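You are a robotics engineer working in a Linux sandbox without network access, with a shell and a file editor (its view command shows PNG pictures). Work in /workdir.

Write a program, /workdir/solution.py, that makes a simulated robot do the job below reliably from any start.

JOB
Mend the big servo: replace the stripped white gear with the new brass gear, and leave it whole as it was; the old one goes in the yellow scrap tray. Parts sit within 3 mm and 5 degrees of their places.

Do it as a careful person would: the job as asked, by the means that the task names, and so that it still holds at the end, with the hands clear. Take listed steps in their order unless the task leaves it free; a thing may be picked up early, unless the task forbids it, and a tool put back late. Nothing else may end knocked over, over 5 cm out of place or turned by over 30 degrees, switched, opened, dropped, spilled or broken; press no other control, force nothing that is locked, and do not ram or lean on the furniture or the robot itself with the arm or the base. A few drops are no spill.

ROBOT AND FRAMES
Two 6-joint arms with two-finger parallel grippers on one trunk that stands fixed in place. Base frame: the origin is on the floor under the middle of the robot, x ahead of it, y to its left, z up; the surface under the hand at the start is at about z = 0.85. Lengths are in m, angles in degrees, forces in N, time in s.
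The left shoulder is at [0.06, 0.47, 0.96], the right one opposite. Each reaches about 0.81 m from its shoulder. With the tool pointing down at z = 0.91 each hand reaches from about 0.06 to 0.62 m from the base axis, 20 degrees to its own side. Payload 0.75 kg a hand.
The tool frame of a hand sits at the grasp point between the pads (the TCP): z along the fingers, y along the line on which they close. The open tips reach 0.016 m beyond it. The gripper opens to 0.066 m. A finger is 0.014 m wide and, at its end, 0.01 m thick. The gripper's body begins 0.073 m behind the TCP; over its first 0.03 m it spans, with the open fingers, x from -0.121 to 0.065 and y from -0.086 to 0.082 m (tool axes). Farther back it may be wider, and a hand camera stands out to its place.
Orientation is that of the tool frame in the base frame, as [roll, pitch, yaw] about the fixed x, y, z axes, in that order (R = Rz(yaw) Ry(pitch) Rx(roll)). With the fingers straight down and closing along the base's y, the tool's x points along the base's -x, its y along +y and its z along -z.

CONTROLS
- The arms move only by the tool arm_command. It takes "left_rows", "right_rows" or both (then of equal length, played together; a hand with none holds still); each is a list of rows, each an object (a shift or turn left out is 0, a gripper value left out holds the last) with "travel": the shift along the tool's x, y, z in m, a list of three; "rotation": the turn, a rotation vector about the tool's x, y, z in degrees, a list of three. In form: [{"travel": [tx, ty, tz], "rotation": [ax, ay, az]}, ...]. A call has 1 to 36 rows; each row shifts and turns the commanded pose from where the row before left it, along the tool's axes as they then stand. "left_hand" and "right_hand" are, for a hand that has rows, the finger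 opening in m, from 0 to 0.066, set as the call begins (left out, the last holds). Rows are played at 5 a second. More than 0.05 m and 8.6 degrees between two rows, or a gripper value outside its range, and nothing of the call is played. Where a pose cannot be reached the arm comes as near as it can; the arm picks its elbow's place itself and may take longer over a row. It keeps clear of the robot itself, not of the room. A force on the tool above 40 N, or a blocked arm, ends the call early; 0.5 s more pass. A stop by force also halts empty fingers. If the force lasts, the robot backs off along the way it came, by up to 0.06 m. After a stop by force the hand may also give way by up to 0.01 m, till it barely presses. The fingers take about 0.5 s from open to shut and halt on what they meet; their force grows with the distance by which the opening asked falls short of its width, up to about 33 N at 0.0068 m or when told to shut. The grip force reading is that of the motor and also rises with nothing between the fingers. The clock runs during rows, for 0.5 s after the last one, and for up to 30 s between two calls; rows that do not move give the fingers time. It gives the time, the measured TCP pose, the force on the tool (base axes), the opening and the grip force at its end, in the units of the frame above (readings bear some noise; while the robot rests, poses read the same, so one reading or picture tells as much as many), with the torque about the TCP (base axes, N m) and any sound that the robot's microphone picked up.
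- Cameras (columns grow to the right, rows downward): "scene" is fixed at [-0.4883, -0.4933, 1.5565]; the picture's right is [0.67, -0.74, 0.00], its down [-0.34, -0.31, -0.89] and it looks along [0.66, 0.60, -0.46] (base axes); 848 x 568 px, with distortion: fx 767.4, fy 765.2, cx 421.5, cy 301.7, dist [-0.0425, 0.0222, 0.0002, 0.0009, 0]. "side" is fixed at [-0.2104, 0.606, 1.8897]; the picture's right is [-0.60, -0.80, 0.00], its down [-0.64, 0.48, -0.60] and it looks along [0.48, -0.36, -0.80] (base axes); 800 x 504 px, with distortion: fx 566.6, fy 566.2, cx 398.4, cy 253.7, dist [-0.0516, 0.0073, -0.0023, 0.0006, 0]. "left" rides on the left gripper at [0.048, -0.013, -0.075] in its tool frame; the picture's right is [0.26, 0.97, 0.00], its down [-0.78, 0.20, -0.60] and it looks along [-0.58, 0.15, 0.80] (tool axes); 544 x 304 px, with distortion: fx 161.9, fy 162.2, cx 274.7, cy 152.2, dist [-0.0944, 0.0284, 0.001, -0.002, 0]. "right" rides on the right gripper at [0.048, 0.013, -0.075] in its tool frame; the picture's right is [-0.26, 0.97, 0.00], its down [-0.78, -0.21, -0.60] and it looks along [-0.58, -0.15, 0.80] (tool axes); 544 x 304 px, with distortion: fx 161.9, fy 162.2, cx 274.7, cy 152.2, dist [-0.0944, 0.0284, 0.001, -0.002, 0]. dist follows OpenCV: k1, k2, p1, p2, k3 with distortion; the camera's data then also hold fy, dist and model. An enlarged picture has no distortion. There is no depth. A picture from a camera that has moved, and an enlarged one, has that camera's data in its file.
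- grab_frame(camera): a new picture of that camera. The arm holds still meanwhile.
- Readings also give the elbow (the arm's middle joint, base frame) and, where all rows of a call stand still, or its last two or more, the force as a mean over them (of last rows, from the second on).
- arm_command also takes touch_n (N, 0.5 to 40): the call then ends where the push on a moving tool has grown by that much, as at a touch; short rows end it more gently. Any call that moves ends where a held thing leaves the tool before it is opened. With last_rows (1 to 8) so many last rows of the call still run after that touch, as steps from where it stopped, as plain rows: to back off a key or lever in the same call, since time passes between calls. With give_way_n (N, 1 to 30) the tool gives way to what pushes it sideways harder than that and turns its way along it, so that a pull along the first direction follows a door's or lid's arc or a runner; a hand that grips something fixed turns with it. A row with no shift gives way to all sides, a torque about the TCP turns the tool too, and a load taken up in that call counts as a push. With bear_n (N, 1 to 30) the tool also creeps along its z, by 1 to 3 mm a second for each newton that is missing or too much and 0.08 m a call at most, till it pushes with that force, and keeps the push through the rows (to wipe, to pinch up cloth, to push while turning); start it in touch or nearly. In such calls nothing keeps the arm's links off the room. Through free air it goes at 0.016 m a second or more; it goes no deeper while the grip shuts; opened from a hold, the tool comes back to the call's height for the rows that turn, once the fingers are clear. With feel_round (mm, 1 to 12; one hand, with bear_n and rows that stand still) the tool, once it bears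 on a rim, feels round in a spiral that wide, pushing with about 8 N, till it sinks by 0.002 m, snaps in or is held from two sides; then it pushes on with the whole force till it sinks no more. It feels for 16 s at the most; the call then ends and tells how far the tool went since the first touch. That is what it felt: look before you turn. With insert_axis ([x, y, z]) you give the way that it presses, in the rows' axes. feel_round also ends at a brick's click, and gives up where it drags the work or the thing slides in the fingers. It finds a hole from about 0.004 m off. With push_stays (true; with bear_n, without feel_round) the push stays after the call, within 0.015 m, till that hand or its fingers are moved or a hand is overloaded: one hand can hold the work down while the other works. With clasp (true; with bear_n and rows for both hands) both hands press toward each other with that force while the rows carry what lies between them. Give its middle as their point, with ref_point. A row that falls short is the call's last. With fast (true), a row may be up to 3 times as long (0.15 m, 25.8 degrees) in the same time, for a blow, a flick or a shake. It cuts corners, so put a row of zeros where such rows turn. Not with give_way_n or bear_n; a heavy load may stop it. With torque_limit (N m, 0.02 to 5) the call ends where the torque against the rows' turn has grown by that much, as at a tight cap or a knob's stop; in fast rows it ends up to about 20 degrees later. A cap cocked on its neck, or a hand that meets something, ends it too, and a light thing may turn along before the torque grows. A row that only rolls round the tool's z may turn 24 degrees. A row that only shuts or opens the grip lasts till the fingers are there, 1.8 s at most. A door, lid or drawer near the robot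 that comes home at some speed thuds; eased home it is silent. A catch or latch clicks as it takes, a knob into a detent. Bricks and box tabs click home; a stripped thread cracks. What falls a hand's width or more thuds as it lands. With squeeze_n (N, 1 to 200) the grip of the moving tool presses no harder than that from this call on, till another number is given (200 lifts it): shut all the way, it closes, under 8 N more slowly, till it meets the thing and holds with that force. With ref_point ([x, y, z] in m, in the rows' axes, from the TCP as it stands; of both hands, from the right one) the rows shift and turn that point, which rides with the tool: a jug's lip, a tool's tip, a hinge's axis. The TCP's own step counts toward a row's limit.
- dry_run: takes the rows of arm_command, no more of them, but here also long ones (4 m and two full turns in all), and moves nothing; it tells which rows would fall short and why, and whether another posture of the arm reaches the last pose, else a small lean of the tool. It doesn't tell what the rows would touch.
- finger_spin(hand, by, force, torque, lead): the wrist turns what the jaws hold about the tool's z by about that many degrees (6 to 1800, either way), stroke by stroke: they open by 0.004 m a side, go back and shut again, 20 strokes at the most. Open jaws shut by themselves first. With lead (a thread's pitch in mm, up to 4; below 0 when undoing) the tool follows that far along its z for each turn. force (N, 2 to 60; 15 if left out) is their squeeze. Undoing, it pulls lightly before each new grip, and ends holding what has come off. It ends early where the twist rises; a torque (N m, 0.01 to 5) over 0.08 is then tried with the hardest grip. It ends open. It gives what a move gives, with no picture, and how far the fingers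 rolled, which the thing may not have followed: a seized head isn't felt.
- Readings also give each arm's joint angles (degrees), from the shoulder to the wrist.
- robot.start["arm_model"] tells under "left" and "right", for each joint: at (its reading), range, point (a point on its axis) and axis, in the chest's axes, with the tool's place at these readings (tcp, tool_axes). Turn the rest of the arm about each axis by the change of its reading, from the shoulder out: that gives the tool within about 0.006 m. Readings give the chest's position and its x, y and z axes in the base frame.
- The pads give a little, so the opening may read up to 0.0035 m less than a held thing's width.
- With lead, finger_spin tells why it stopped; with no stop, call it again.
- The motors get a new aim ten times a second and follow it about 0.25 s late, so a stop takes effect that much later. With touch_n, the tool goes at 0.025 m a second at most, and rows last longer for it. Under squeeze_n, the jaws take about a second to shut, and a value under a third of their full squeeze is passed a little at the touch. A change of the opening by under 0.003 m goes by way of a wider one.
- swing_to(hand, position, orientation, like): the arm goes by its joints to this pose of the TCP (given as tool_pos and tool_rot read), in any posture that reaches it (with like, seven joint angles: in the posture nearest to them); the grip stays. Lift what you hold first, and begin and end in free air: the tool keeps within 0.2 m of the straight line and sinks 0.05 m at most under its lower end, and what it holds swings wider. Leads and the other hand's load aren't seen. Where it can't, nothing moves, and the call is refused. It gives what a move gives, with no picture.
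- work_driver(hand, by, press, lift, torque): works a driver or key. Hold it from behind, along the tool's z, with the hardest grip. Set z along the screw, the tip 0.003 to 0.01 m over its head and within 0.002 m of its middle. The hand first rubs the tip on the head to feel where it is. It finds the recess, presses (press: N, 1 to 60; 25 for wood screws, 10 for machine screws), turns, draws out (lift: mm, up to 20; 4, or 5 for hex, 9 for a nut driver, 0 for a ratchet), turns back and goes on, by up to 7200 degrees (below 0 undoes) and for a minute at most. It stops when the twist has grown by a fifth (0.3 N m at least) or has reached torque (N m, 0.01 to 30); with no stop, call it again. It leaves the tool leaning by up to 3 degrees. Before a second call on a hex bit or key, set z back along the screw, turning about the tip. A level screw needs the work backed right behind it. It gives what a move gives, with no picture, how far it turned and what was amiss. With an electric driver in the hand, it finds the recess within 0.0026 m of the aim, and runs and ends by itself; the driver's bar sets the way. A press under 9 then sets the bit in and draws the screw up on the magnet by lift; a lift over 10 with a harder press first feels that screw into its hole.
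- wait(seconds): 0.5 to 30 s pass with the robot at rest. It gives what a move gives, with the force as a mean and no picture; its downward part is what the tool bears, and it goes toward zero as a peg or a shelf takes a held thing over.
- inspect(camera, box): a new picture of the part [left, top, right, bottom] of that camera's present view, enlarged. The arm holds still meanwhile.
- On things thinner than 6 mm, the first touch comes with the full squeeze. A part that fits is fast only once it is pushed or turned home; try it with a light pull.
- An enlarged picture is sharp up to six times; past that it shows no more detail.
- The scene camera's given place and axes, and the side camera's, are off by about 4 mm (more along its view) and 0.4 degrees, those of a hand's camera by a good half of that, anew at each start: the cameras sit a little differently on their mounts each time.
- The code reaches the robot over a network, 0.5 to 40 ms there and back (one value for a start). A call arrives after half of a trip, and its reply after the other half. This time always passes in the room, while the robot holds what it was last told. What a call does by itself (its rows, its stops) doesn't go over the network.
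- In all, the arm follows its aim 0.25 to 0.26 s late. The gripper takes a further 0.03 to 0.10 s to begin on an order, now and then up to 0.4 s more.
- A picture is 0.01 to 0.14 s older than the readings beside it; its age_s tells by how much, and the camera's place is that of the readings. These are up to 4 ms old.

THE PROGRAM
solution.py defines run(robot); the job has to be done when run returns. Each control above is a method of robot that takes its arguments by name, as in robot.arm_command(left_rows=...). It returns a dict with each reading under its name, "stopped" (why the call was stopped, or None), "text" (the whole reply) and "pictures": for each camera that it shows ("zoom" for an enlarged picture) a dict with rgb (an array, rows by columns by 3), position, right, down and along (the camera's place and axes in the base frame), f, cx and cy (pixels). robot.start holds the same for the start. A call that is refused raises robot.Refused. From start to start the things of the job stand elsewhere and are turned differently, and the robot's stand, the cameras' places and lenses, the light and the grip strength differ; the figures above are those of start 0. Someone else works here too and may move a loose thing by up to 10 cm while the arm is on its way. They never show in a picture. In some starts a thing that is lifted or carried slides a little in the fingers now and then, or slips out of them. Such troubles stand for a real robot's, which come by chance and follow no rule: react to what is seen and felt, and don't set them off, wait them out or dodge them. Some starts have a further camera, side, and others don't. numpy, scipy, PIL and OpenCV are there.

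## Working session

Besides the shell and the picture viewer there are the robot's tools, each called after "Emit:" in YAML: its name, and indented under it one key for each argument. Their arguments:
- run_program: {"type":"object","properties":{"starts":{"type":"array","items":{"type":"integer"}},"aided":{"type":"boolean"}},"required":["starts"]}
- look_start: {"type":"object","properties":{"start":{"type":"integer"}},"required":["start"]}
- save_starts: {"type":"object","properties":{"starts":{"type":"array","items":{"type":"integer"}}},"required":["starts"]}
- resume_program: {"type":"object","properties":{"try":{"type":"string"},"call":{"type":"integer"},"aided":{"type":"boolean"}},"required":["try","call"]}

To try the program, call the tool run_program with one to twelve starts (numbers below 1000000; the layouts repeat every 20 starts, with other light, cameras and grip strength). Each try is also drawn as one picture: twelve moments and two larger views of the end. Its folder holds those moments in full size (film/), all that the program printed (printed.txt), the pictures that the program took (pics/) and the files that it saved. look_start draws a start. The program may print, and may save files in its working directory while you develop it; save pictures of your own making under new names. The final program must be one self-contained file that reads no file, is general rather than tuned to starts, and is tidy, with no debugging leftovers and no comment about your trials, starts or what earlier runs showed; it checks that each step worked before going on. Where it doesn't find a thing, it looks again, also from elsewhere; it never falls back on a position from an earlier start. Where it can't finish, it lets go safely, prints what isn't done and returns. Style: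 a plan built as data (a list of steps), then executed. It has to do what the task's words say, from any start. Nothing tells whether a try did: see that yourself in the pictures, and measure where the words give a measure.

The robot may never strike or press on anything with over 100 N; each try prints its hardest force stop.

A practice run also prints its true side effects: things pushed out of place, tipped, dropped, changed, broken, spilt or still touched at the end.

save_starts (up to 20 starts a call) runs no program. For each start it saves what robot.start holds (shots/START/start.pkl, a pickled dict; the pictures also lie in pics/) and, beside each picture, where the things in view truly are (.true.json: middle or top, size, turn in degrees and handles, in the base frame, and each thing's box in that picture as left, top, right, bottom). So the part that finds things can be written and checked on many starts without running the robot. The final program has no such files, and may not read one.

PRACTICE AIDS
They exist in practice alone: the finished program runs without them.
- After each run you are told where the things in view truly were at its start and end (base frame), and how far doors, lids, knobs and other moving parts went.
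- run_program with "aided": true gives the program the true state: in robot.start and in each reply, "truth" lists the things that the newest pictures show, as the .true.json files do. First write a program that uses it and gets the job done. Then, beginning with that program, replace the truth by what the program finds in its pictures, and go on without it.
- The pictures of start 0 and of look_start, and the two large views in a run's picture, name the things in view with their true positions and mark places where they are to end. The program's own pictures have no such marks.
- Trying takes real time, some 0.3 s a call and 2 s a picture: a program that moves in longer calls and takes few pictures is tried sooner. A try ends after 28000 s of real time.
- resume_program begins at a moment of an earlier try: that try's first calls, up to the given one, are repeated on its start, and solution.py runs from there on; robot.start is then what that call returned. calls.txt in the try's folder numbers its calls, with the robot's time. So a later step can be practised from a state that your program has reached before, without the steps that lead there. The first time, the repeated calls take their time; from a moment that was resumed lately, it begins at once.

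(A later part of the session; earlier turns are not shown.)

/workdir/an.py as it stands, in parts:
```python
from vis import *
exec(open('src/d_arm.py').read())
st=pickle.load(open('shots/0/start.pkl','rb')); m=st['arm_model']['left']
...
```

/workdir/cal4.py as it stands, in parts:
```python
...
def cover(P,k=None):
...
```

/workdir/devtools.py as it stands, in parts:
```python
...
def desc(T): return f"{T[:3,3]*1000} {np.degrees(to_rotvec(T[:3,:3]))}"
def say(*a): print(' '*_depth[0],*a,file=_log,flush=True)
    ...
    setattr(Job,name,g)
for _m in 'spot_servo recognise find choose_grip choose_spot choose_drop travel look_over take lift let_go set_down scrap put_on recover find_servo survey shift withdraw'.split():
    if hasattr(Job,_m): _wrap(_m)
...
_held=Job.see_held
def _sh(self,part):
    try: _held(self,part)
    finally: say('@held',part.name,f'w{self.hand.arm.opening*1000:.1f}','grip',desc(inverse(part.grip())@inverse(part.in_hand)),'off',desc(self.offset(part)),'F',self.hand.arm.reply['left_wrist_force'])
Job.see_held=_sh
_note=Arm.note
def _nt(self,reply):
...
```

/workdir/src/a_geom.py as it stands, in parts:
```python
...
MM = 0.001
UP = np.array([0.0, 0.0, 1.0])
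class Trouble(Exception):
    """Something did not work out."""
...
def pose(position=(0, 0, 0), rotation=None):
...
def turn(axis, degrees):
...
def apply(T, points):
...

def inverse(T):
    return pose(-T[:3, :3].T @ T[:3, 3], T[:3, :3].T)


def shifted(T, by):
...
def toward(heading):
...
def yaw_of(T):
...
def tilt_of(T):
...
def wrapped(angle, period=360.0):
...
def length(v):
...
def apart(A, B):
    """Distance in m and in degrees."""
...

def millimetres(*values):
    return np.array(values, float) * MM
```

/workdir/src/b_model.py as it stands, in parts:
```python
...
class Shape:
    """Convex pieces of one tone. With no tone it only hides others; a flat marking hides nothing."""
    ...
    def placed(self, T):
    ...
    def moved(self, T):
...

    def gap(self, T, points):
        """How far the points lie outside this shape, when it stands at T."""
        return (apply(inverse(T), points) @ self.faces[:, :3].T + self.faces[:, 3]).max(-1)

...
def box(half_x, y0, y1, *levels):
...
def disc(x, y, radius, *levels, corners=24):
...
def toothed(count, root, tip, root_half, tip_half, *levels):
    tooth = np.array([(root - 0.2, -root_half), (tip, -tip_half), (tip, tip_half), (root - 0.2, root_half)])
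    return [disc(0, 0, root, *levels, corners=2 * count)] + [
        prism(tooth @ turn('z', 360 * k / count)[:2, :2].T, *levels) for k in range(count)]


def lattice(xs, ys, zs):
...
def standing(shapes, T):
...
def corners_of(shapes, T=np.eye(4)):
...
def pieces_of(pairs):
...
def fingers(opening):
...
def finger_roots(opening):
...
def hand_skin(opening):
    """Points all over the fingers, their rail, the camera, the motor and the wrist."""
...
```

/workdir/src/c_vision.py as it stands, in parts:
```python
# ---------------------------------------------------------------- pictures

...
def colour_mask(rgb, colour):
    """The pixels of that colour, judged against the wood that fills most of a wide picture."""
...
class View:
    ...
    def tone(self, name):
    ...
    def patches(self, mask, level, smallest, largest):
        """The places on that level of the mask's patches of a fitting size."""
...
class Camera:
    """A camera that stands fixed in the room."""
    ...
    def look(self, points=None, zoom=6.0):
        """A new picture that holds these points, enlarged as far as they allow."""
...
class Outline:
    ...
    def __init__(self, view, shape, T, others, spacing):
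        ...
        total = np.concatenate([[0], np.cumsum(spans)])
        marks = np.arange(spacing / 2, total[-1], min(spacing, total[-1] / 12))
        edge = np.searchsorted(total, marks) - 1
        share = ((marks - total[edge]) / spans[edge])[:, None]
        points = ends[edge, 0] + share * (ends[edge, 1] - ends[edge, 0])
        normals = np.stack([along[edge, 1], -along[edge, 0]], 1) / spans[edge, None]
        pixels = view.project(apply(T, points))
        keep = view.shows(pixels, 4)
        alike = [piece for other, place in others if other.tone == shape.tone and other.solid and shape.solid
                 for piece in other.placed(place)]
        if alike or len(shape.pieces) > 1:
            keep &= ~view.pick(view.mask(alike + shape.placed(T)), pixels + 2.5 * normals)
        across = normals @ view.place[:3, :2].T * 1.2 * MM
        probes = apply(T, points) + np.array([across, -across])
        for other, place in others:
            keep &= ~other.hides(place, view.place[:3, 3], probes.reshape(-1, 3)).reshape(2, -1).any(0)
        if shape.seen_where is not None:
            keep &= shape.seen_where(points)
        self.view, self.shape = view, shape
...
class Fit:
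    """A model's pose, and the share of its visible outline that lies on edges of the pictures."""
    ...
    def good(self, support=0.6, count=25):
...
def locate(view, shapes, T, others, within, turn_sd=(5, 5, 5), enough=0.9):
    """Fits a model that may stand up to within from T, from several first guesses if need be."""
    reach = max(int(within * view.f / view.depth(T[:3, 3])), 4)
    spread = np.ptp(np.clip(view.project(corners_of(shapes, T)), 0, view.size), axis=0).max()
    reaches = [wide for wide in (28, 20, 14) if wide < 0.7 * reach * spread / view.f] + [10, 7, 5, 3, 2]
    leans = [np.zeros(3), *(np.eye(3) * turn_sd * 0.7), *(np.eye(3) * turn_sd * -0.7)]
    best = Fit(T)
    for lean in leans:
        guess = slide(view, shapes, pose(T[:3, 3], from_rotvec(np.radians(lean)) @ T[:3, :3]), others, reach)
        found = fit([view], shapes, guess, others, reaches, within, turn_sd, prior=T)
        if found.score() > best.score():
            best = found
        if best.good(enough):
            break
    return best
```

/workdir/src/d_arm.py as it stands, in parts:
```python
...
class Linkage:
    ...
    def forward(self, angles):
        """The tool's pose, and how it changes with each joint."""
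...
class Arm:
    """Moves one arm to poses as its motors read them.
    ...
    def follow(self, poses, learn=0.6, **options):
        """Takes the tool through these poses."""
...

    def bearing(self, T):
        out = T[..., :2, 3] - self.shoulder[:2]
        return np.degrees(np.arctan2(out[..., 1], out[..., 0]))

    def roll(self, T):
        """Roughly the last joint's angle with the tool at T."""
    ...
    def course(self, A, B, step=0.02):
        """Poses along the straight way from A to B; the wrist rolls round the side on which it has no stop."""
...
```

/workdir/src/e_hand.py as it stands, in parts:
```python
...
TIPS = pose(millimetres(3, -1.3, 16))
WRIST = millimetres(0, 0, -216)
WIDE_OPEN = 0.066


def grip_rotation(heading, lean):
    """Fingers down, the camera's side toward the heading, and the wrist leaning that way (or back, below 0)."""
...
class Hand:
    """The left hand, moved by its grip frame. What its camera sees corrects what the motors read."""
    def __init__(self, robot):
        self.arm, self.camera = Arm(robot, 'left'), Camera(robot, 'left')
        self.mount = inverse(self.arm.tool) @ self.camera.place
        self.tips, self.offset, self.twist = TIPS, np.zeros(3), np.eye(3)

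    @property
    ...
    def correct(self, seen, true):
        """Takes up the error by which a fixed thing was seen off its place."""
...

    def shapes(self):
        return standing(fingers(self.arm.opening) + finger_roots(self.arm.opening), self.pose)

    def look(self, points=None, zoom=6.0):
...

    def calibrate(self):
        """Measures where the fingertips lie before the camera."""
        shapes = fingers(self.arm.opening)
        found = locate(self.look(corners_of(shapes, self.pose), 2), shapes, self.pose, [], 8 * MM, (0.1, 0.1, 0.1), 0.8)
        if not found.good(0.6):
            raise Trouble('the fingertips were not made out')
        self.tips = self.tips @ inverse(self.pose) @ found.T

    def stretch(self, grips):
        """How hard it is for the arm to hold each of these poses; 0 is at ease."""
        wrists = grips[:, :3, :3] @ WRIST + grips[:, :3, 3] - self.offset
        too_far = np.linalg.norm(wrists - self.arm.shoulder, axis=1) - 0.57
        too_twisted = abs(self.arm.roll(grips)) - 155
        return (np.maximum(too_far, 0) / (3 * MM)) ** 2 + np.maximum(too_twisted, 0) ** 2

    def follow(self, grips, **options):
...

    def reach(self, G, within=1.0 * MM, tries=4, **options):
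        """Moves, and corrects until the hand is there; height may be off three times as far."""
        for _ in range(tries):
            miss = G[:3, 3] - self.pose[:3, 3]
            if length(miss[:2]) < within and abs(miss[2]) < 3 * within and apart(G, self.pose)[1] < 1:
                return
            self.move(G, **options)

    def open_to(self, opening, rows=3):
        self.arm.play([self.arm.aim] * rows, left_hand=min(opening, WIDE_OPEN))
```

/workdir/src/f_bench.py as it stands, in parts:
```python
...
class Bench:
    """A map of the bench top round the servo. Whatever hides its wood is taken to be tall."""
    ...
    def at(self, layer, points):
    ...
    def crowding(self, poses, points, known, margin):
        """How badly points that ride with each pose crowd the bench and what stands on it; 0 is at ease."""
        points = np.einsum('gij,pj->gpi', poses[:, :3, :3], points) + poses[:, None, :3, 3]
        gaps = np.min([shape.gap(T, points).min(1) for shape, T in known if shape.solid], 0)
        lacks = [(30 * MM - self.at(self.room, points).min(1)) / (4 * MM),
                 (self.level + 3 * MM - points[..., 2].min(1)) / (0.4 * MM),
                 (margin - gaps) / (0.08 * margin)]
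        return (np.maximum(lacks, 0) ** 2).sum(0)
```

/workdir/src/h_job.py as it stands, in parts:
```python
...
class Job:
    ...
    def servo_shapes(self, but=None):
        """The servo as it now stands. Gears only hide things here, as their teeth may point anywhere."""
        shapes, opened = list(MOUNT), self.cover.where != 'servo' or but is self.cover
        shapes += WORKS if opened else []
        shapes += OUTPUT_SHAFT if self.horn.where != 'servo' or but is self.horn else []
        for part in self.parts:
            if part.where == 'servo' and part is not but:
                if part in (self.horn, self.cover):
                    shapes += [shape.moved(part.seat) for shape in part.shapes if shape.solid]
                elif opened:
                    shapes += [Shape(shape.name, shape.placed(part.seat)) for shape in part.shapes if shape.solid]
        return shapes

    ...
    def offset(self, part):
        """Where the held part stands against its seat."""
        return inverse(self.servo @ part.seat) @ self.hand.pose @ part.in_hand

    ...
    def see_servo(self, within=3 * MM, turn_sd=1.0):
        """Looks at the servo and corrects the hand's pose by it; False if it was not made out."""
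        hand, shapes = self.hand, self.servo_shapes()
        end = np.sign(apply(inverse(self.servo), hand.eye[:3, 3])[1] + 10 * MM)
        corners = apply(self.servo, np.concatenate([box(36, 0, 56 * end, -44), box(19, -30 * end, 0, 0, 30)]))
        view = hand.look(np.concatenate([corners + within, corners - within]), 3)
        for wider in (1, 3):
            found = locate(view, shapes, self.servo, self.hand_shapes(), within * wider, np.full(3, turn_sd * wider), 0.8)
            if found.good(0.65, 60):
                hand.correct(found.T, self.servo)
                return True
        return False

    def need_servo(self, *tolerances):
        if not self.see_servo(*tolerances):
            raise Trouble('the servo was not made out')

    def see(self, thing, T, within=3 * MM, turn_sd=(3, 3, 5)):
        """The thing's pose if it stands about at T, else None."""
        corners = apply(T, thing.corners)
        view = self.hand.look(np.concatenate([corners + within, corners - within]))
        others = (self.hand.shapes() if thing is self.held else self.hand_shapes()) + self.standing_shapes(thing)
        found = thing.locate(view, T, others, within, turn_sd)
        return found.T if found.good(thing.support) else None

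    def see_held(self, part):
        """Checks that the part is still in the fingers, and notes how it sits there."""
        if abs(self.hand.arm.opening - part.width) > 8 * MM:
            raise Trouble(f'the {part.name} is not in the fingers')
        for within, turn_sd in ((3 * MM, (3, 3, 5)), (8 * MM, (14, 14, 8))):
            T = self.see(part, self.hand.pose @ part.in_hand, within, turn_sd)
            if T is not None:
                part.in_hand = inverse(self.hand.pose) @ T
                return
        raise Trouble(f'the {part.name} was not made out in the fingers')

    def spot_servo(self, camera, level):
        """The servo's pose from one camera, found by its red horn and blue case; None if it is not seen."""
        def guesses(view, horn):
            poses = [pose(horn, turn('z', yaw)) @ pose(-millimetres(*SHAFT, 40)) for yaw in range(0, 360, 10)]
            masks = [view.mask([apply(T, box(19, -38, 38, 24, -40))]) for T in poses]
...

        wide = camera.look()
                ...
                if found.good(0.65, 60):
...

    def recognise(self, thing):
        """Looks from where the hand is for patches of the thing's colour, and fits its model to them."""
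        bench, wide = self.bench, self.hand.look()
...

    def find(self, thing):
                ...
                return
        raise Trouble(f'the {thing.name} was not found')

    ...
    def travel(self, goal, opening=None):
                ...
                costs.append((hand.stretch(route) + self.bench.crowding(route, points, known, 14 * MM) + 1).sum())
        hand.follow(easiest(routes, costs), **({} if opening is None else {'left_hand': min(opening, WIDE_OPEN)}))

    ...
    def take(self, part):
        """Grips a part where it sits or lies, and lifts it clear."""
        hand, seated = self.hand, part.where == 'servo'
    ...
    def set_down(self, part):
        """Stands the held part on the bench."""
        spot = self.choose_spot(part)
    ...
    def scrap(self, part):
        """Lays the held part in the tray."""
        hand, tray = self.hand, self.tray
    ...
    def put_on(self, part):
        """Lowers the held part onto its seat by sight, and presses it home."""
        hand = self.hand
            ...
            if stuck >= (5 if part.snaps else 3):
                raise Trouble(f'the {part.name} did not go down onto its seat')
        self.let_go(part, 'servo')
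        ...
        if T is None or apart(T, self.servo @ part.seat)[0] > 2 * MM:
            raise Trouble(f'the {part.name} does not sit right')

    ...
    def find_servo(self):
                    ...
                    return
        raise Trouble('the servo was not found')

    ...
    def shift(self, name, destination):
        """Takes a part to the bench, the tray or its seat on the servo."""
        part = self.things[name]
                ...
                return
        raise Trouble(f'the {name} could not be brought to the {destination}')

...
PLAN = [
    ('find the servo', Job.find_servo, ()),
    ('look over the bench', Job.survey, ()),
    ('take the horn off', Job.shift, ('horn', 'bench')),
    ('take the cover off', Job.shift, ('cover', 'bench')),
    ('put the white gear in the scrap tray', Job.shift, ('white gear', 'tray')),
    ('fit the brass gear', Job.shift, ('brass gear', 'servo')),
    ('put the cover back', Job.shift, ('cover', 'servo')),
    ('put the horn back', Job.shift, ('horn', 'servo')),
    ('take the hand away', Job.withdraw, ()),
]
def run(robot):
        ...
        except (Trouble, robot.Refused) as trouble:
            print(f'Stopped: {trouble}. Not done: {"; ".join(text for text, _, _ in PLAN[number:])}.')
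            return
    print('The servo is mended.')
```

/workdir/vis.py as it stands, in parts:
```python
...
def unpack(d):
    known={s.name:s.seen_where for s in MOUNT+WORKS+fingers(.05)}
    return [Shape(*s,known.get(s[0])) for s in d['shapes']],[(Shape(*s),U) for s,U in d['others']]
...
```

View /workdir/v/a.png

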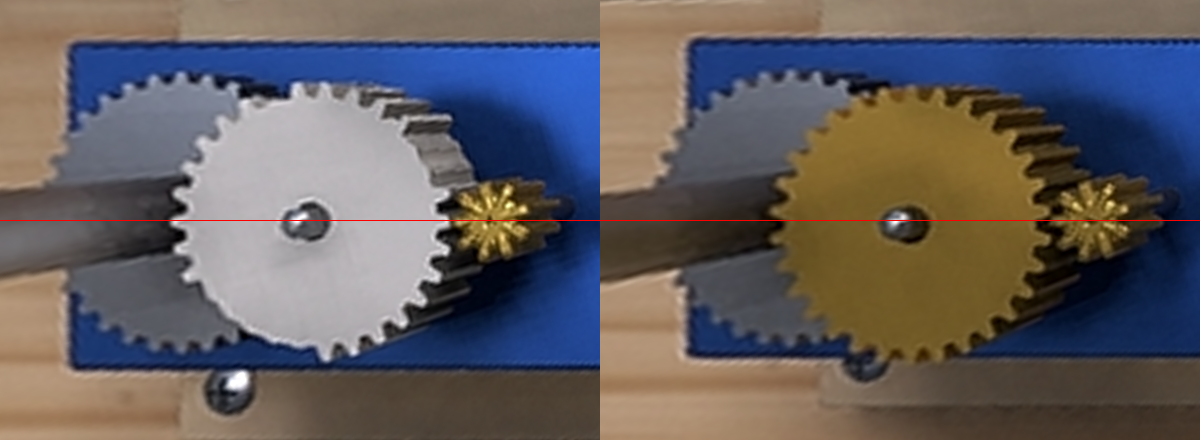

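```bash
cd /workdir && cp -r src src_023 && python3 - <<'E'
def sub(f,a,b):
    s=open(f).read(); assert a in s,(f,a); open(f,'w').write(s.replace(a,b))
sub('src/b_model.py',"""    tooth = np.array([(root - 0.2, -root_half), (tip, -tip_half), (tip, tip_half), (root - 0.2, root_half)])
""","""    tooth = np.array([(root_half, root - 0.2), (tip_half, tip), (-tip_half, tip), (-root_half, root - 0.2)])
""")
sub('src/c_vision.py',"""        alike = [piece for other, place in others if other.tone == shape.tone and other.solid and shape.solid
                 for piece in other.placed(place)]
""","""        alike = pieces_of([(other, place) for other, place in others if shape.blends_with(other)])
""")
sub('src/b_model.py',"""    def gap(self, T, points):""","""    def blends_with(self, other):
        \"\"\"Whether this shape's edge is lost where the other lies behind it.\"\"\"
        if self.tone == 'blue':
            return other.name == 'finger'
        return self.solid and other.solid and self.tone == other.tone

    def gap(self, T, points):""")
sub('src/d_arm.py',"""    def bearing(self, T):""","""    def strain(self, sag):
        \"\"\"How far the aim has been moved since the sag was that.\"\"\"
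        return length(self.linkage.forward(self.angles)[1][:3] @ (self.sag - sag))

    def bearing(self, T):""")
sub('src/e_hand.py',"""        self.tips, self.offset, self.twist = TIPS, np.zeros(3), np.eye(3)
""","""        self.tips, self.offset, self.twist = TIPS, np.zeros(3), np.eye(3)
""")
s=open('src/e_hand.py').read()
a=s.index('    def calibrate'); b=s.index('    def stretch')
s=s[:a]+'''    def look_at_fingers(self):
        return self.look(corners_of(fingers(WIDE_OPEN), self.pose), 2)

    def calibrate(self, views):
        """Measures where the open fingertips lie before the camera, against the brightest of several backgrounds."""
        view = views[-1]
        view.rgb = np.max([other.rgb for other in views], 0)
        found = locate(view, fingers(self.arm.opening), self.pose, [], 8 * MM, (0.1, 0.1, 0.1), 0.8)
        if not found.good(0.6):
            raise Trouble('the fingertips were not made out')
        self.tips = self.tips @ inverse(self.pose) @ found.T

'''+s[b:]
a=s.index('    def reach'); b=s.index('    def open_to')
s=s[:a]+'''    def reach(self, G, within, tries=4):
        """Moves, and corrects until the hand is there; height may be off three times as far."""
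        sag = self.arm.sag.copy()
        for _ in range(tries):
            miss = G[:3, 3] - self.pose[:3, 3]
            if length(miss[:2]) < within and abs(miss[2]) < 3 * within and apart(G, self.pose)[1] < 1:
                return
            self.move(G)
            if self.arm.strain(sag) > 9 * MM:
                self.arm.sag = sag
                raise Trouble('something is in the way of the hand')

'''+s[b:]
s=s.replace("""    def shapes(self):
        return standing(fingers(self.arm.opening) + finger_roots(self.arm.opening), self.pose)
""","""    def shapes(self, eye=None):
        \"\"\"The fingers as they stand now, or as they stood when the camera was there.\"\"\"
        G = self.pose if eye is None else eye @ inverse(self.mount) @ self.tips
        return standing(fingers(self.arm.opening) + finger_roots(self.arm.opening), G)
""")
open('src/e_hand.py','w').write(s)
E
cat > src/b_parts.py <<'E'
# The servo's frame has its origin amid the top of the blue case, with the output shaft toward -y.
# A loose part's frame has its origin amid its underside.

BENCH = -50 * MM
SHAFT = (0, -19)
PIN = (0, 1.1)
SIDES = (1, -1)

MOUNT = ([Shape('block', [box(15, 38 * end, 50.1 * end, -20.5, -44)], 'pale',
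                seen_where=lambda points: abs(points[:, 1]) > 39 * MM) for end in SIDES]
         + [Shape('screw', [disc(8.06 * side, 44.33 * end, 3.04, -20)], 'dark') for side in SIDES for end in SIDES]
         + [Shape('screw', [disc(32.3 * side, 52.3 * end, 3.47, -44)], 'grey') for side in SIDES for end in SIDES]
         + [Shape('case', [box(19, -38, 38, -0.1, -44)]),
            Shape('plate', [box(42, -62, 62, -44, -50)]),
            Shape('pin plate', [lattice((-53, -9), (93, 137), (-44, -50))]),
            Shape('spare pin', [disc(-31, 115, 3, -30, -44, corners=8)])])
WORKS = ([Shape('top', [box(18.6, -37.6, 37.6, 0)], 'blue'),
          Shape('pinion', [disc(0, 18.5, 4.3, 8, 16)]),
          Shape('output gear', [disc(*SHAFT, 14.7, 0.5, 7.5)])]
         + [Shape('dowel', [disc(14 * side, 33.1, 2.1, 0, 4.2)], 'not blue', 0.5) for side in SIDES])
OUTPUT_SHAFT = [Shape('shaft', [disc(*SHAFT, 4, 7.5, 34)])]

COVER = [Shape('cover', [box(19, -38, 38, 0, 24)], 'dark', 0.4),
         Shape('lid', [box(18.93, -38, 38, 24)], 'blue'),
         Shape('hole', [disc(0, -19.15, 4.6, 24.05)], 'not blue')]
HORN = ([Shape('horn', [np.concatenate([disc(0, 0, 16, 7.8, 15.3, corners=48), disc(0, 0, 15.3, 16, corners=48)])],
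               'red'),
         Shape('hub', [disc(0, 0, 8, 0, 8)])]
        + [Shape('hole', [disc(11.05 * np.sin(a), 11.05 * np.cos(a), 0.97, 16.01, corners=12)], 'dark')
           for a in np.arange(6) * np.pi / 3])
TRAY = [Shape('tray', [np.concatenate([disc(32 * side, 42 * end, radius, level, corners=16) for side in SIDES
                                       for end in SIDES for radius, level in ((6.5, 0), (8, 25))])], 'yellow')]
TRAY_FLOOR = 4 * MM
TRAY_WALLS = ([Shape('wall', [lattice((37 * side, 40 * side), (-50, 50), (0, 25))]) for side in SIDES]
              + [Shape('wall', [box(40, 47 * end, 50 * end, 0, 25)]) for end in SIDES])


def gear(tone):
    return [Shape('wheel', toothed(30, 12.49, 13.93, 0.88, 0.39, 7.96, 16), tone),
            Shape('bore', [disc(0, 0, 1.88, 16)], 'dark'),
            Shape('small wheel', [disc(0, 0, 6, 0, 8)])]


E
cat > src/g_things.py <<'E'
# ---------------------------------------------------------------- the loose things

class Thing:
    """Something loose: its model, its colour, and the ways in which it can come to rest.

    It looks the same after a turn by its period, and a fit finds its turn from about `catch` degrees off.
    It is on the 'bench', in the 'hand', in the 'tray', seated on the 'servo', 'askew' on top of it, or 'lost'.
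    """

    def __init__(self, name, shapes, colour, period, catch, tilts=(), support=0.7):
        self.name, self.shapes, self.colour, self.support = name, shapes, colour, support
        self.period, self.catch, self.tilts = period, catch, tilts
        self.corners = corners_of(shapes)
        self.middle = (self.corners.min(0) + self.corners.max(0)) / 2
        self.size = np.ptp(self.corners, axis=0).max()
        self.where, self.pose = 'lost', None

    def lowest(self, T):
        return apply(T, self.corners)[:, 2].min()

    def resting(self, rotation, point, level):
        """Its pose when it lies on that level, so turned, with its middle over the point."""
        return pose([*(point - rotation @ self.middle)[:2], level - self.lowest(pose(rotation=rotation))], rotation)

    def rests(self):
        """The rotations in which it may be found: first the upright ones, then the others."""
        yaw = 0 if self.pose is None else yaw_of(self.pose)
        spins = wrapped(np.arange(0, self.period, 2 * self.catch), self.period)
        return ([turn('z', yaw + spin) for spin in sorted(spins, key=abs)],
                [turn('z', way) @ turn('y', tilt) for tilt in self.tilts
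                 for way in range(0, 360, 30 if tilt < 180 else 360)])

    def locate(self, view, T, others, within, turn_sd):
        if self.period > 20:
            return locate(view, self.shapes, T, others, within, turn_sd, 0.8)
        tries = [locate(view, self.shapes, T @ pose(rotation=turn('z', phase)), others, within, turn_sd, 0.0)
                 for phase in np.array([0, 1, -1]) * self.period / 3]
        return max(tries, key=Fit.score)


class Part(Thing):
    """A part of the servo, and how it is best gripped and fitted.

    Its way leads down to its seat, as (shift along the servo, height); its bore engages at the height `entry`.
    """

    def __init__(self, *thing, seat, way, entry, pinch, heading, lean, width, snaps=True, **more):
        super().__init__(*thing, **more)
        self.seat, self.entry = pose(millimetres(*seat)), entry * MM
        self.way = [millimetres(0, aside, height) for aside, height in way]
        self.pinch, self.heading, self.lean, self.width = millimetres(*pinch), heading, lean, width * MM
        self.snaps, self.in_hand = snaps, None

    def grip(self, heading=0, lean=0):
        """The hand's pose in the part's frame, for a grip that differs by so much from the best one."""
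        return pose(self.pinch, grip_rotation(self.heading + heading, self.lean + lean))


def servo_parts():
    as_gear = dict(seat=(*PIN, 0.3), way=[(5, 48), (5, 27), (5, 23), (0, 21.5)], entry=19, snaps=False,
                   pinch=(0, 0, 7), heading=90, lean=20, tilts=(44, 180, 90))
    return (Part('horn', HORN, 'red', 60, 8, tilts=(44, 180, 90),
                 seat=(*SHAFT, 26.5), way=[(0, 21.5), (0, 15), (0, 10.5)], entry=8,
                 pinch=(0, 0, 7), heading=-90, lean=-10, width=30.5),
            Part('cover', COVER, 'black', 360, 10, support=0.65,
                 seat=(0, 0, 0), way=[(25, 48), (0, 44), (0, 22), (0, 14.5)], entry=12,
                 pinch=(0, -12, 12), heading=-90, lean=-10, width=37.4),
            Part('white gear', gear('white'), 'white', 12, 6, support=0.45, width=24.8, **as_gear),
            Part('brass gear', gear('brass'), 'yellow', 12, 6, width=25.5, **as_gear))


E
cat > src/h_scene.py <<'E'
# ---------------------------------------------------------------- knowing what stands where

class Scene:
    """The servo, the loose things and the hand, as the cameras have shown them."""

    def __init__(self, robot):
        self.robot, self.hand = robot, Hand(robot)
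        self.servo = self.bench = None
        self.parts = self.horn, self.cover, self.white, self.brass = servo_parts()
        self.tray = Thing('tray', TRAY, 'yellow', 180, 10)
        self.things = {thing.name: thing for thing in (*self.parts, self.tray)}
        self.horn.where = self.cover.where = self.white.where = 'servo'

    @property
    def held(self):
        return next((part for part in self.parts if part.where == 'hand'), None)

    def servo_shapes(self, but=None):
        """The servo as it now stands. Gears only hide things here, as their teeth may point anywhere."""
        seated = [part for part in self.parts if part.where == 'servo' and part is not but]
        shapes = MOUNT + ([] if self.cover in seated else WORKS) + ([] if self.horn in seated else OUTPUT_SHAFT)
        for part in seated:
            if part.snaps:
                shapes += [shape.moved(part.seat) for shape in part.shapes if shape.name != 'hole']
            elif self.cover not in seated:
                shapes += [Shape(shape.name, shape.placed(part.seat)) for shape in part.shapes if shape.solid]
        return shapes

    def standing_shapes(self, but=None):
        loose = [thing for thing in self.things.values() if thing.where in ('bench', 'askew') and thing is not but]
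        return standing(self.servo_shapes(but), self.servo) + [
            pair for thing in loose for pair in standing(thing.shapes, thing.pose)]

    def hand_shapes(self):
        part = self.held
        return self.hand.shapes() + (standing(part.shapes, self.hand.pose @ part.in_hand) if part else [])

    def offset(self, part):
        """Where the held part stands against its seat."""
        return (inverse(self.servo @ part.seat) @ self.hand.pose @ part.in_hand)[:3, 3]

    def note(self, thing, T):
        """Notes a loose thing's pose, and what it lies on."""
        middle, in_tray = apply(T, thing.middle), False
        if self.tray.where == 'bench' and thing is not self.tray:
            in_tray = np.all(abs(apply(inverse(self.tray.pose), middle)) < millimetres(37, 47, 35))
        thing.pose = T
        thing.where = 'tray' if in_tray else 'askew' if middle[2] > self.servo[2, 3] - 15 * MM else 'bench'

    def see_servo(self, within, turn_sd):
        """Looks at the servo and corrects the hand's pose by it; False if it was not made out."""
        hand, shapes = self.hand, self.servo_shapes()
        end = np.sign(apply(inverse(self.servo), hand.eye[:3, 3])[1] + 10 * MM)
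        corners = apply(self.servo, np.concatenate([box(36, 0, 56 * end, -44), box(19, -30 * end, 0, 0, 30)]))
        view = hand.look(np.concatenate([corners + within, corners - within]), 3)
        for wider in (1, 2.5):
            found = locate(view, shapes, self.servo, self.hand_shapes(), within * wider,
                           np.full(3, turn_sd * wider), 0.8 if turn_sd > 0.5 else 0.0)
            if found.good(0.65, 60 if turn_sd > 0.5 else 30):
                hand.correct(found.T, self.servo)
                return True
        return False

    def need_servo(self, within, turn_sd):
        if not self.see_servo(within, turn_sd):
            raise Trouble('the servo was not made out')

    def see(self, thing, T, within, turn_sd=(3, 3, 5)):
        """The thing's pose if it stands about at T, else None."""
        corners = apply(T, thing.corners)
        view = self.hand.look(np.concatenate([corners + within, corners - within]))
        others = (self.hand.shapes() if thing is self.held else self.hand_shapes()) + self.standing_shapes(thing)
        found = thing.locate(view, T, others, within, turn_sd)
        return found.T if found.good(thing.support) else None

    def see_loose(self, thing, within):
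        """Looks at a loose thing again. One that lies on the bench also tells the hand how high it is."""
        T = self.see(thing, thing.pose, within, (2.5, 2.5, 6))
        if T is None:
            thing.where = 'lost'
            raise Trouble(f'the {thing.name} is not where it was last seen')
        self.note(thing, T)
        if thing.where == 'bench':
            error = UP * (thing.lowest(T) - self.bench.level)
            thing.pose = shifted(T, -error)
            self.hand.correct(T, thing.pose)

    def see_held(self, part):
        """Notes how the part sits in the fingers; False if it was not made out."""
        if self.hand.arm.opening < EMPTY:
            raise Trouble(f'the {part.name} has left the fingers')
        for within, turn_sd in ((3 * MM, (3, 3, 5)), (8 * MM, (14, 14, 8))):
            T = self.see(part, self.hand.pose @ part.in_hand, within, turn_sd)
            if T is not None:
                part.in_hand = inverse(self.hand.pose) @ T
                return True
        return False

    def see_height(self, part):
        """Looks at the servo and at the part held just over it, and tells the part's height over its seat."""
        self.need_servo(2 * MM, 0.07)
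        if not self.see_held(part):
            raise Trouble(f'the {part.name} was not made out in the fingers')
        return self.offset(part)[2]

    def see_in_tray(self, part):
        tray, wide = self.tray.pose, self.hand.look()
        inside = wide.mask([apply(tray, box(37, -47, 47, 25))]) & ~wide.mask(pieces_of(self.hand.shapes()), 1)
        return bool(wide.patches(colour_mask(wide.rgb, part.colour) & inside, tray[2, 3] + 12 * MM, 10 * MM, 60 * MM))

    def spot_servo(self, camera, level):
        """The servo's pose from one camera, found by its red horn and blue case; None if it is not seen."""
        def guesses(view, horn):
            poses = [pose(horn, turn('z', yaw)) @ pose(-millimetres(*SHAFT, 40)) for yaw in range(0, 360, 10)]
            masks = [view.mask([apply(T, box(19, -38, 38, 24, -40))]) for T in poses]
            blue = np.array([view.tone('blue')[mask].mean() if mask.any() else -255 for mask in masks])
            peaks = np.flatnonzero((blue >= np.roll(blue, 1)) & (blue >= np.roll(blue, -1)))
            return [(blue[k], poses[k]) for k in sorted(peaks, key=lambda k: -blue[k])[:2]]

        wide, tilt_sd = camera.look(), 2 if camera is self.hand else 0.4
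        horns = wide.patches(colour_mask(wide.rgb, 'red'), level - BENCH + 40 * MM, 14 * MM, 45 * MM)
        horns = [horn for horn in horns if horn[0] > 0.1 and length(horn - self.hand.arm.shoulder) < 0.7]
        for horn in sorted(horns, key=lambda horn: -guesses(wide, horn)[0][0])[:4]:
            near = camera.look(horn + lattice((-60, 60), (-60, 60), (0, -85)))
            for _, T in guesses(near, horn):
                found = locate(near, self.servo_shapes(), T, self.hand.shapes(), 8 * MM, (tilt_sd, tilt_sd, 6), 0.7)
                if found.good(0.65, 60):
                    return pose(found.T[:3, 3], turn('z', yaw_of(found.T)))
        return None

    def recognise(self, thing):
        """Looks from where the hand is for patches of the thing's colour, and fits its model to them."""
        bench, wide = self.bench, self.hand.look()
        others = self.hand_shapes() + self.standing_shapes(thing)
        high = [(shape, T) for shape, T in others if not shape.name.endswith('plate')]
        mask = colour_mask(wide.rgb, thing.colour) & ~wide.mask(pieces_of(high), 1)
        last = (self.servo if thing.pose is None else thing.pose)[:3, 3]
        points = wide.patches(mask, bench.level + thing.middle[2], 0.35 * thing.size, 2.5 * thing.size)
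        points = [point for point in points
                  if length(point - last) < bench.SPAN and bench.at(bench.room, point) > -15 * MM]
        for point in sorted(points, key=lambda point: length(point - last))[:3]:
            view = self.hand.look(point + lattice((-1, 1), (-1, 1), (-0.5, 0.5)) * thing.size / MM * 0.8)
            fits = [Fit(pose(point))]
            for rotations in thing.rests():
                tries = [locate(view, thing.shapes, thing.resting(R, point, bench.level), others,
                                0.3 * thing.size, (3, 3, 12), 0.0) for R in rotations]
                fits += [found for found in tries if abs(thing.lowest(found.T) - bench.level) < 20 * MM]
                best = thing.locate(view, max(fits, key=Fit.score).T, others, 3 * MM, (2, 2, 5))
                if best.good(0.85):
                    break
            if best.good(thing.support):
                self.note(thing, best.T)
                return True
        return False


E
cat > src/i_choice.py <<'E'
# ---------------------------------------------------------------- choosing the hand's poses

OVER_SERVO = 48 * MM
OVER_BENCH = 35 * MM
HOVER = 45 * MM
SPARE = 16 * MM


def easiest(options, costs, limit=np.inf):
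    best = int(np.argmin(costs))
    if costs[best] > limit:
        raise Trouble('there is no room for the hand')
    return options[best]


def lifted(poses, height):
    return np.array([shifted(T, UP * height) for T in poses])


class Planner(Scene):
    """Weighs poses and ways of the hand by the arm's reach and the room that there is."""

    def cost(self, grips, opening, known, margin=8 * MM):
        grips = np.array(grips)
        return self.hand.stretch(grips) + self.bench.crowding(grips, hand_skin(opening), known, margin)

    def rolling(self, grips):
        return abs(self.hand.arm.roll(grips) - self.hand.arm.roll(self.hand.pose))

    def cost_on_servo(self, part, grips):
        """What these grips, given in the part's frame, would cost at its seat and on the way down to it."""
        seated = self.servo @ part.seat @ np.array(grips)
        return (self.cost(seated, part.width + SPARE, standing(MOUNT, self.servo), 3 * MM)
                + self.hand.stretch(lifted(seated, part.way[0][2])))

    def grip_will_do(self, part):
        """Whether the part can be fitted as it now sits in the fingers."""
        grip = inverse(part.in_hand)
        best, now = self.cost_on_servo(part, [part.grip(), grip])
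        return (now < best + 100 and abs(tilt_of(grip) - tilt_of(part.grip())) < 25
                and length(grip[:3, 3] - part.pinch) < 8 * MM and abs(self.hand.arm.opening - part.width) < 3 * MM
                and apart(grip, part.grip())[1] < 60)

    def choose_grip(self, part):
        """A grip, in the part's frame, that suits both where it lies and its seat."""
        options = list(product(range(-180, 180, 180 if part is self.cover else 6), (0, -10, 10, -20, 20, 30, 40)))
        headings, leans = np.array(options).T
        spins = part.period * np.round(headings / part.period)
        grips = part.pose @ np.array([part.grip(*option) for option in options])
        costs = (self.cost(grips, part.width + SPARE, self.standing_shapes(part))
                 + self.hand.stretch(lifted(grips, HOVER)) + self.rolling(grips) / 40 + (grips[:, 2, 1] / 0.04) ** 2
                 + abs(leans) / 2 + abs(headings - spins) / 2 + 30 * (part is self.horn) * (spins != 0))
        if part is not self.white:
            costs += np.minimum(self.cost_on_servo(part, list(map(part.grip, headings - spins, leans))), 100)
        heading, lean, spin = easiest(list(zip(headings, leans, spins)), costs, 600)
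        part.pose = part.pose @ pose(rotation=turn('z', spin))
        return part.grip(heading - spin, lean)

    def choose_spot(self, part):
        """A bare place beside the servo where the held part can stand and be gripped again."""
        bench, known, opening = self.bench, self.standing_shapes(), part.width + SPARE
        yaw = yaw_of(self.hand.pose @ part.in_hand)
        options = np.array(list(product(range(-85, 100, 10), range(-130, 60, 10), range(-90, 91, 30))))
        spots = np.array([pose(apply(self.servo, millimetres(x, y, 0)) + UP * BENCH, turn('z', yaw + spin))
                          for x, y, spin in options])
        rim = np.concatenate([disc(0, y, 22, 10, corners=8) for y in ((-22, 0, 22) if part is self.cover else (0,))])
        bare = bench.at(bench.bare, carried(spots, rim)).min(1)
        options, spots, bare = options[bare > 0], spots[bare > 0], bare[bare > 0]
        if not len(spots):
            raise Trouble('there is no bare place on the bench')
        grips = spots @ inverse(part.in_hand)
        costs = (self.cost(grips, opening, known) + self.hand.stretch(lifted(grips, OVER_SERVO - BENCH))
                 + bench.crowding(spots, rim, known, 10 * MM) + self.rolling(grips) / 8 + np.hypot(*options.T[:2]) / 20
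                 + lack(bare, 20 * MM, 4 * MM) + lack(spots[:, 0, 3] - bench.front, 80 * MM, 10 * MM))
        if part is self.cover:
            costs += self.cost(spots @ part.grip(), opening, known) / 2
        for thing in self.things.values():
            if thing.where == 'bench':
                costs += lack(np.linalg.norm(spots[:, :3, 3] - thing.pose[:3, 3], axis=1), 100 * MM, 6 * MM)
        return easiest(spots, costs, 800)

    def choose_drop(self, part):
        """A pose of the hand in which the held part is just over the tray's floor."""
        tray, inward = self.tray.pose, self.hand.arm.bearing(self.tray.pose) + 180
        points = apply(part.in_hand, part.corners[::7])
        options = list(product((0, -10, 10), (0, -15, 15), (7, 12, 17), (0, -25, 25), range(20, 70, 10)))
        grips = []
        for x, y, height, heading, lean in options:
            R = grip_rotation(inward + heading, lean)
            middle = apply(tray, millimetres(x, y, 0)) - R @ points.mean(0)
            grips.append(pose([*middle[:2], tray[2, 3] + TRAY_FLOOR + height * MM - (points @ R[2]).min()], R))
        grips, known = np.array(grips), self.standing_shapes(self.tray) + standing(TRAY_WALLS, tray)
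        costs = self.cost(grips, part.width + 10 * MM, known) + self.bench.crowding(grips, points, known, 10 * MM)
        costs += self.hand.stretch(lifted(grips, HOVER))
        costs += [np.hypot(x, y) / 4 + height + abs(heading) / 10 + lean / 4 for x, y, height, heading, lean in options]
        return easiest(grips, costs, 600)

    def choose_lookout(self, point):
        """A pose from which the hand's camera sees the bench round that point over the fingertips."""
        options = list(product(range(105, 256, 15), (10, 20, 30, 40), (0.31, 0.27)))
        eye = apply(inverse(self.hand.pose), self.hand.eye[:3, 3])
        grips = [pose([*point[:2], self.bench.level] - R @ (eye + distance * turn('y', -18)[:, 2]), R)
                 for heading, lean, distance in options for R in [grip_rotation(heading, lean)]]
        costs = self.cost(grips, WIDE_OPEN, self.standing_shapes(), 40 * MM)
        costs += [abs(heading - 180) / 15 + lean / 5 + (0.31 - distance) / 0.01 for heading, lean, distance in options]
        return easiest(grips, costs)

    def choose_route(self, goal, opening):
        """The least crowded of some ways to a pose: direct or raised, turning on the way, at an end or drawn in."""
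        hand, part, points = self.hand, self.held, hand_skin(opening)
        if part:
            points = np.concatenate([points, apply(part.in_hand, part.corners[::max(len(part.corners) // 30, 1)])])

        def raised(G):
            return shifted(G, UP * max(self.servo[2, 3] + OVER_SERVO - apply(G, points)[:, 2].min(), 0))

        routes, known = [], self.standing_shapes()
        for start, end in product((hand.pose, raised(hand.pose)), (goal, raised(goal))):
            here, there = start[:3, 3], end[:3, 3]
            for place in (None, here, there, here + (-0.07, 0, 0.02), here + (-0.14, 0, 0.02)):
                middle = [] if place is None else [pose(place, start[:3, :3]), pose(place, end[:3, :3])]
                stops = [hand.pose, start, *middle, end, goal]
                legs = [hand.arm.course(A, B) for A, B in zip(stops, stops[1:]) if not np.allclose(A, B)]
                routes.append(np.array([G for leg in legs for G in leg] or [goal]))
        return easiest(routes, [(hand.stretch(route) + self.bench.crowding(route, points, known, 14 * MM) + 1).sum()
                                for route in routes])


E
rm src/h_job.py
cat > src/j_job.py <<'E'
# ---------------------------------------------------------------- the job

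LOOKOUTS = [(0, 110), (70, 0), (0, -30)]
NUDGES = [(0, 0), (0, 0), (0.9, 0), (-0.9, 0), (0, 0.9), (0, -0.9)]
ATTEMPTS = 10


class Job(Planner):
    """The moves of the job."""

    def travel(self, goal, opening=None):
        """Takes the hand to a pose in free air."""
        hand = self.hand
        route = self.choose_route(goal, max(opening or 0, hand.arm.opening))
        hand.follow(route, **({} if opening is None else {'left_hand': opening}))
        distance, angle = apart(goal, hand.pose)
        if distance > 30 * MM or angle > 10:
            raise Trouble('the hand did not get where it should')

    def rise(self, by, step=0.02):
        self.hand.move(shifted(self.hand.pose, UP * by), step)

    def look_over(self, point):
        self.travel(self.choose_lookout(point), None if self.held else WIDE_OPEN)
        self.see_servo(10 * MM, 2.0)

    def find(self, thing):
        """Finds a loose thing: from here, from over its last place, and then from all round."""
        if self.recognise(thing):
            return
        last = (self.servo if thing.pose is None else thing.pose)[:3, 3]
        for point in [last, *(last + 0.1 * toward(way) for way in (0, 90, 180, 270)),
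                      *(self.servo[:3, 3] + 0.13 * toward(way) for way in range(0, 360, 60))]:
            self.look_over(point)
            if self.recognise(thing):
                return
        raise Trouble(f'the {thing.name} was not found')

    def hover_over(self, part):
        """Brings the open hand over a part, and returns the grip for it."""
        if part.where == 'servo':
            part.pose = self.servo @ part.seat
            self.travel(shifted(part.pose @ part.grip(), UP * HOVER), part.width + SPARE)
            self.need_servo(10 * MM, 2.0)
            return part.grip()
        for looks in range(4):
            grip = self.choose_grip(part)
            goal = shifted(part.pose @ grip, UP * HOVER)
            if looks and apart(goal, self.hand.pose)[1] < 15:
                return grip
            self.travel(goal, part.width + SPARE)
            self.see_servo(8 * MM, 2.0)
            self.see_loose(part, 10 * MM)
        raise Trouble(f'no grip was found for the {part.name}')

    def take(self, part):
        """Grips a part where it sits or lies, and lifts it clear."""
        hand, grip = self.hand, self.hover_over(part)
        hand.reach(shifted(part.pose @ grip, UP * 15 * MM), 1.5 * MM)
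        for within, closely in ((4 * MM, 0.7 * MM), (2 * MM, 1.0 * MM)):
            if part.where == 'servo':
                self.need_servo(within, 0.3)
            else:
                self.see_loose(part, within)
            hand.reach(part.pose @ grip, closely, 6)
        hand.open_to(0, 4)
        if abs(hand.arm.opening - part.width) > 4 * MM:
            hand.open_to(part.width + SPARE)
            raise Trouble(f'the fingers missed the {part.name}')
        part.where, part.in_hand = 'hand', inverse(hand.pose) @ part.pose
        self.see_held(part)
        self.lift(part)
        self.see_held(part)

    def lift(self, part):
        """Draws the held part clear: along its way in small steps if it is over its seat, else straight up."""
        hand, G, offset = self.hand, self.hand.pose, self.offset(part)
        if length(offset[:2]) < 10 * MM and offset[2] < part.way[0][2] - 5 * MM:
            for by in np.arange(3 * MM, part.way[-1][2] + 2 * MM - offset[2], 3 * MM):
                hand.move(shifted(G, UP * by), learn=0.4)
            for point in part.way[-2::-1]:
                if point[2] > self.offset(part)[2]:
                    hand.move(shifted(G, self.servo[:3, :3] @ (point - offset)), step=0.01)
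        else:
            lowest = part.lowest(G @ part.in_hand)
            floor = self.servo[2, 3] + 20 * MM if length(offset[:2]) < 45 * MM else self.bench.level
            if lowest < floor + OVER_BENCH - 5 * MM:
                self.rise(floor + OVER_BENCH - lowest, 0.01)

    def let_go(self, part, where, spare=SPARE):
        """Eases the push, opens the fingers and draws them up."""
        hand = self.hand
        part.where, part.pose = where, hand.pose @ part.in_hand
        hand.follow([hand.pose], learn=0)
        hand.open_to(part.width + spare)
        self.rise(15 * MM, 5 * MM)
        self.rise(25 * MM)

    def set_down(self, part):
        """Stands the held part on the bench."""
        spot = self.choose_spot(part)
        self.travel(shifted(spot, UP * OVER_BENCH) @ inverse(part.in_hand))
        self.see_servo(6 * MM, 2.0)
        self.see_held(part)
        G = spot @ inverse(part.in_hand)
        self.hand.reach(shifted(G, UP * 10 * MM), 1.5 * MM)
        self.hand.move(shifted(G, -UP * 3 * MM), step=4 * MM, learn=0)
        self.let_go(part, 'bench')
        self.see_loose(part, 6 * MM)

    def scrap(self, part):
        """Lays the held part in the tray."""
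        hand, tray = self.hand, self.tray
        if tray.where == 'lost':
            self.find(tray)
        self.travel(shifted(self.choose_drop(part), UP * (HOVER + 15 * MM)))
        self.see_held(part)
        self.see_loose(tray, 15 * MM)
        G = self.choose_drop(part)
        hand.reach(shifted(G, UP * 25 * MM), 3 * MM)
        hand.move(shifted(G, UP * 8 * MM), step=6 * MM)
        hand.move(G, step=4 * MM)
        self.let_go(part, 'lost', 10 * MM)
        if not self.see_in_tray(part):
            raise Trouble(f'the {part.name} was not seen in the tray')
        part.where = 'tray'

    def over_seat(self, part, point):
        """The hand's pose when the held part stands upright at that point over its seat."""
        return self.servo @ shifted(part.seat, point) @ inverse(part.in_hand)

    def put_on(self, part):
        """Lowers the held part onto its seat by sight, and presses it home."""
        self.travel(self.over_seat(part, part.way[0]))
        self.need_servo(8 * MM, 2.0)
        if not (self.see_held(part) and self.grip_will_do(part)):
            print(f'The {part.name} sits badly in the fingers; setting it down for a new grip.')
            self.set_down(part)
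            return
        for point in part.way[1:-1]:
            self.hand.reach(self.over_seat(part, point), 1.0 * MM)
            self.see_height(part)
        if not any(self.engage(part, millimetres(*nudge, 0)) for nudge in NUDGES):
            raise Trouble(f'the {part.name} did not go onto its pin')
        self.press_home(part)
        self.let_go(part, 'askew')
        self.see_servo(3 * MM, 0.3)
        self.see_loose(part, 3 * MM)
        distance, angle = apart(part.pose, self.servo @ part.seat)
        if distance > 2.5 * MM or tilt_of(part.pose) > 4 or (part.snaps and angle > 5):
            raise Trouble(f'the {part.name} does not sit right')
        part.where = 'servo'

    def engage(self, part, nudge):
        """Lowers the held part over the tip of its pin or shaft; False if it comes to stand on the tip."""
        hand, top = self.hand, part.way[-1] + nudge
        hand.reach(self.over_seat(part, top), 0.4 * MM, 8)
        self.see_height(part)
        hand.reach(self.over_seat(part, top), 0.5 * MM, 8)
        height, stuck, sag = self.offset(part)[2], 0, hand.arm.sag.copy()
        while height > part.entry - 4 * MM and stuck < 3:
            hand.move(self.over_seat(part, nudge + UP * (height - 2 * MM)), learn=0.5)
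            before, height = height, self.see_height(part)
            stuck = stuck + 1 if height > before - 0.4 * MM else 0
        if stuck:
            hand.arm.sag = sag
        return not stuck

    def press_home(self, part):
        """Pushes the engaged part straight down till it snaps in or, if it is a gear, lies on its seat."""
        hand, G, height = self.hand, self.hand.pose, self.offset(part)[2]
        hand.arm.heard.clear()
        for depth in np.arange(3 * MM, height + 15 * MM, 2.5 * MM):
            hand.move(shifted(G, -UP * depth), learn=0)
            if any('snap' in sound for sound in hand.arm.heard):
                return
            if not part.snaps and depth > height + MM and self.see_height(part) < 1.0 * MM:
                return
        raise Trouble(f'the {part.name} did not go down onto its seat')

    def get_clear(self):
        """Draws the hand up from whatever it was at, and notes a part that has left the fingers."""
        hand, part = self.hand, self.held
        if part and hand.arm.opening < EMPTY:
            part.where, part.pose = 'lost', hand.pose @ part.in_hand
        if self.held:
            self.lift(part)
            return
        near = length(hand.pose[:2, 3] - self.servo[:2, 3]) < 60 * MM
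        lacking = (self.servo[2, 3] if near else self.bench.level) + HOVER - hand.pose[2, 3]
        if lacking > 5 * MM:
            self.rise(lacking, 0.01)

    def give_up(self):
        """Puts down what the hand holds, and takes the hand away."""
        if self.servo is None:
            return
        for move in (self.get_clear, lambda: self.held and self.set_down(self.held), self.withdraw):
            try:
                move()
            except Trouble as trouble:
                print(f'Also, {trouble}.')

    # ---- the steps of the plan

    def find_servo(self):
        """Takes the arms out of the cameras' way, and looks for the servo with each camera."""
        hand, other = self.hand, Arm(self.robot, 'right')
        other.follow(other.course(other.tool, pose(other.shoulder + [0.24, 0, 0.2], other.tool[:3, :3])))
        self.rise(max(1.14 - hand.pose[2, 3], 0))
        cameras = [Camera(self.robot, name) for name in ('side', 'scene') if name in self.robot.start['pictures']]
        for x, y in [hand.pose[:2, 3], (0.2, 0.25), (0.2, 0.1), (0.3, 0.1), (0.2, -0.05)]:
            hand.move(pose([x, y, 1.14], hand.pose[:3, :3]))
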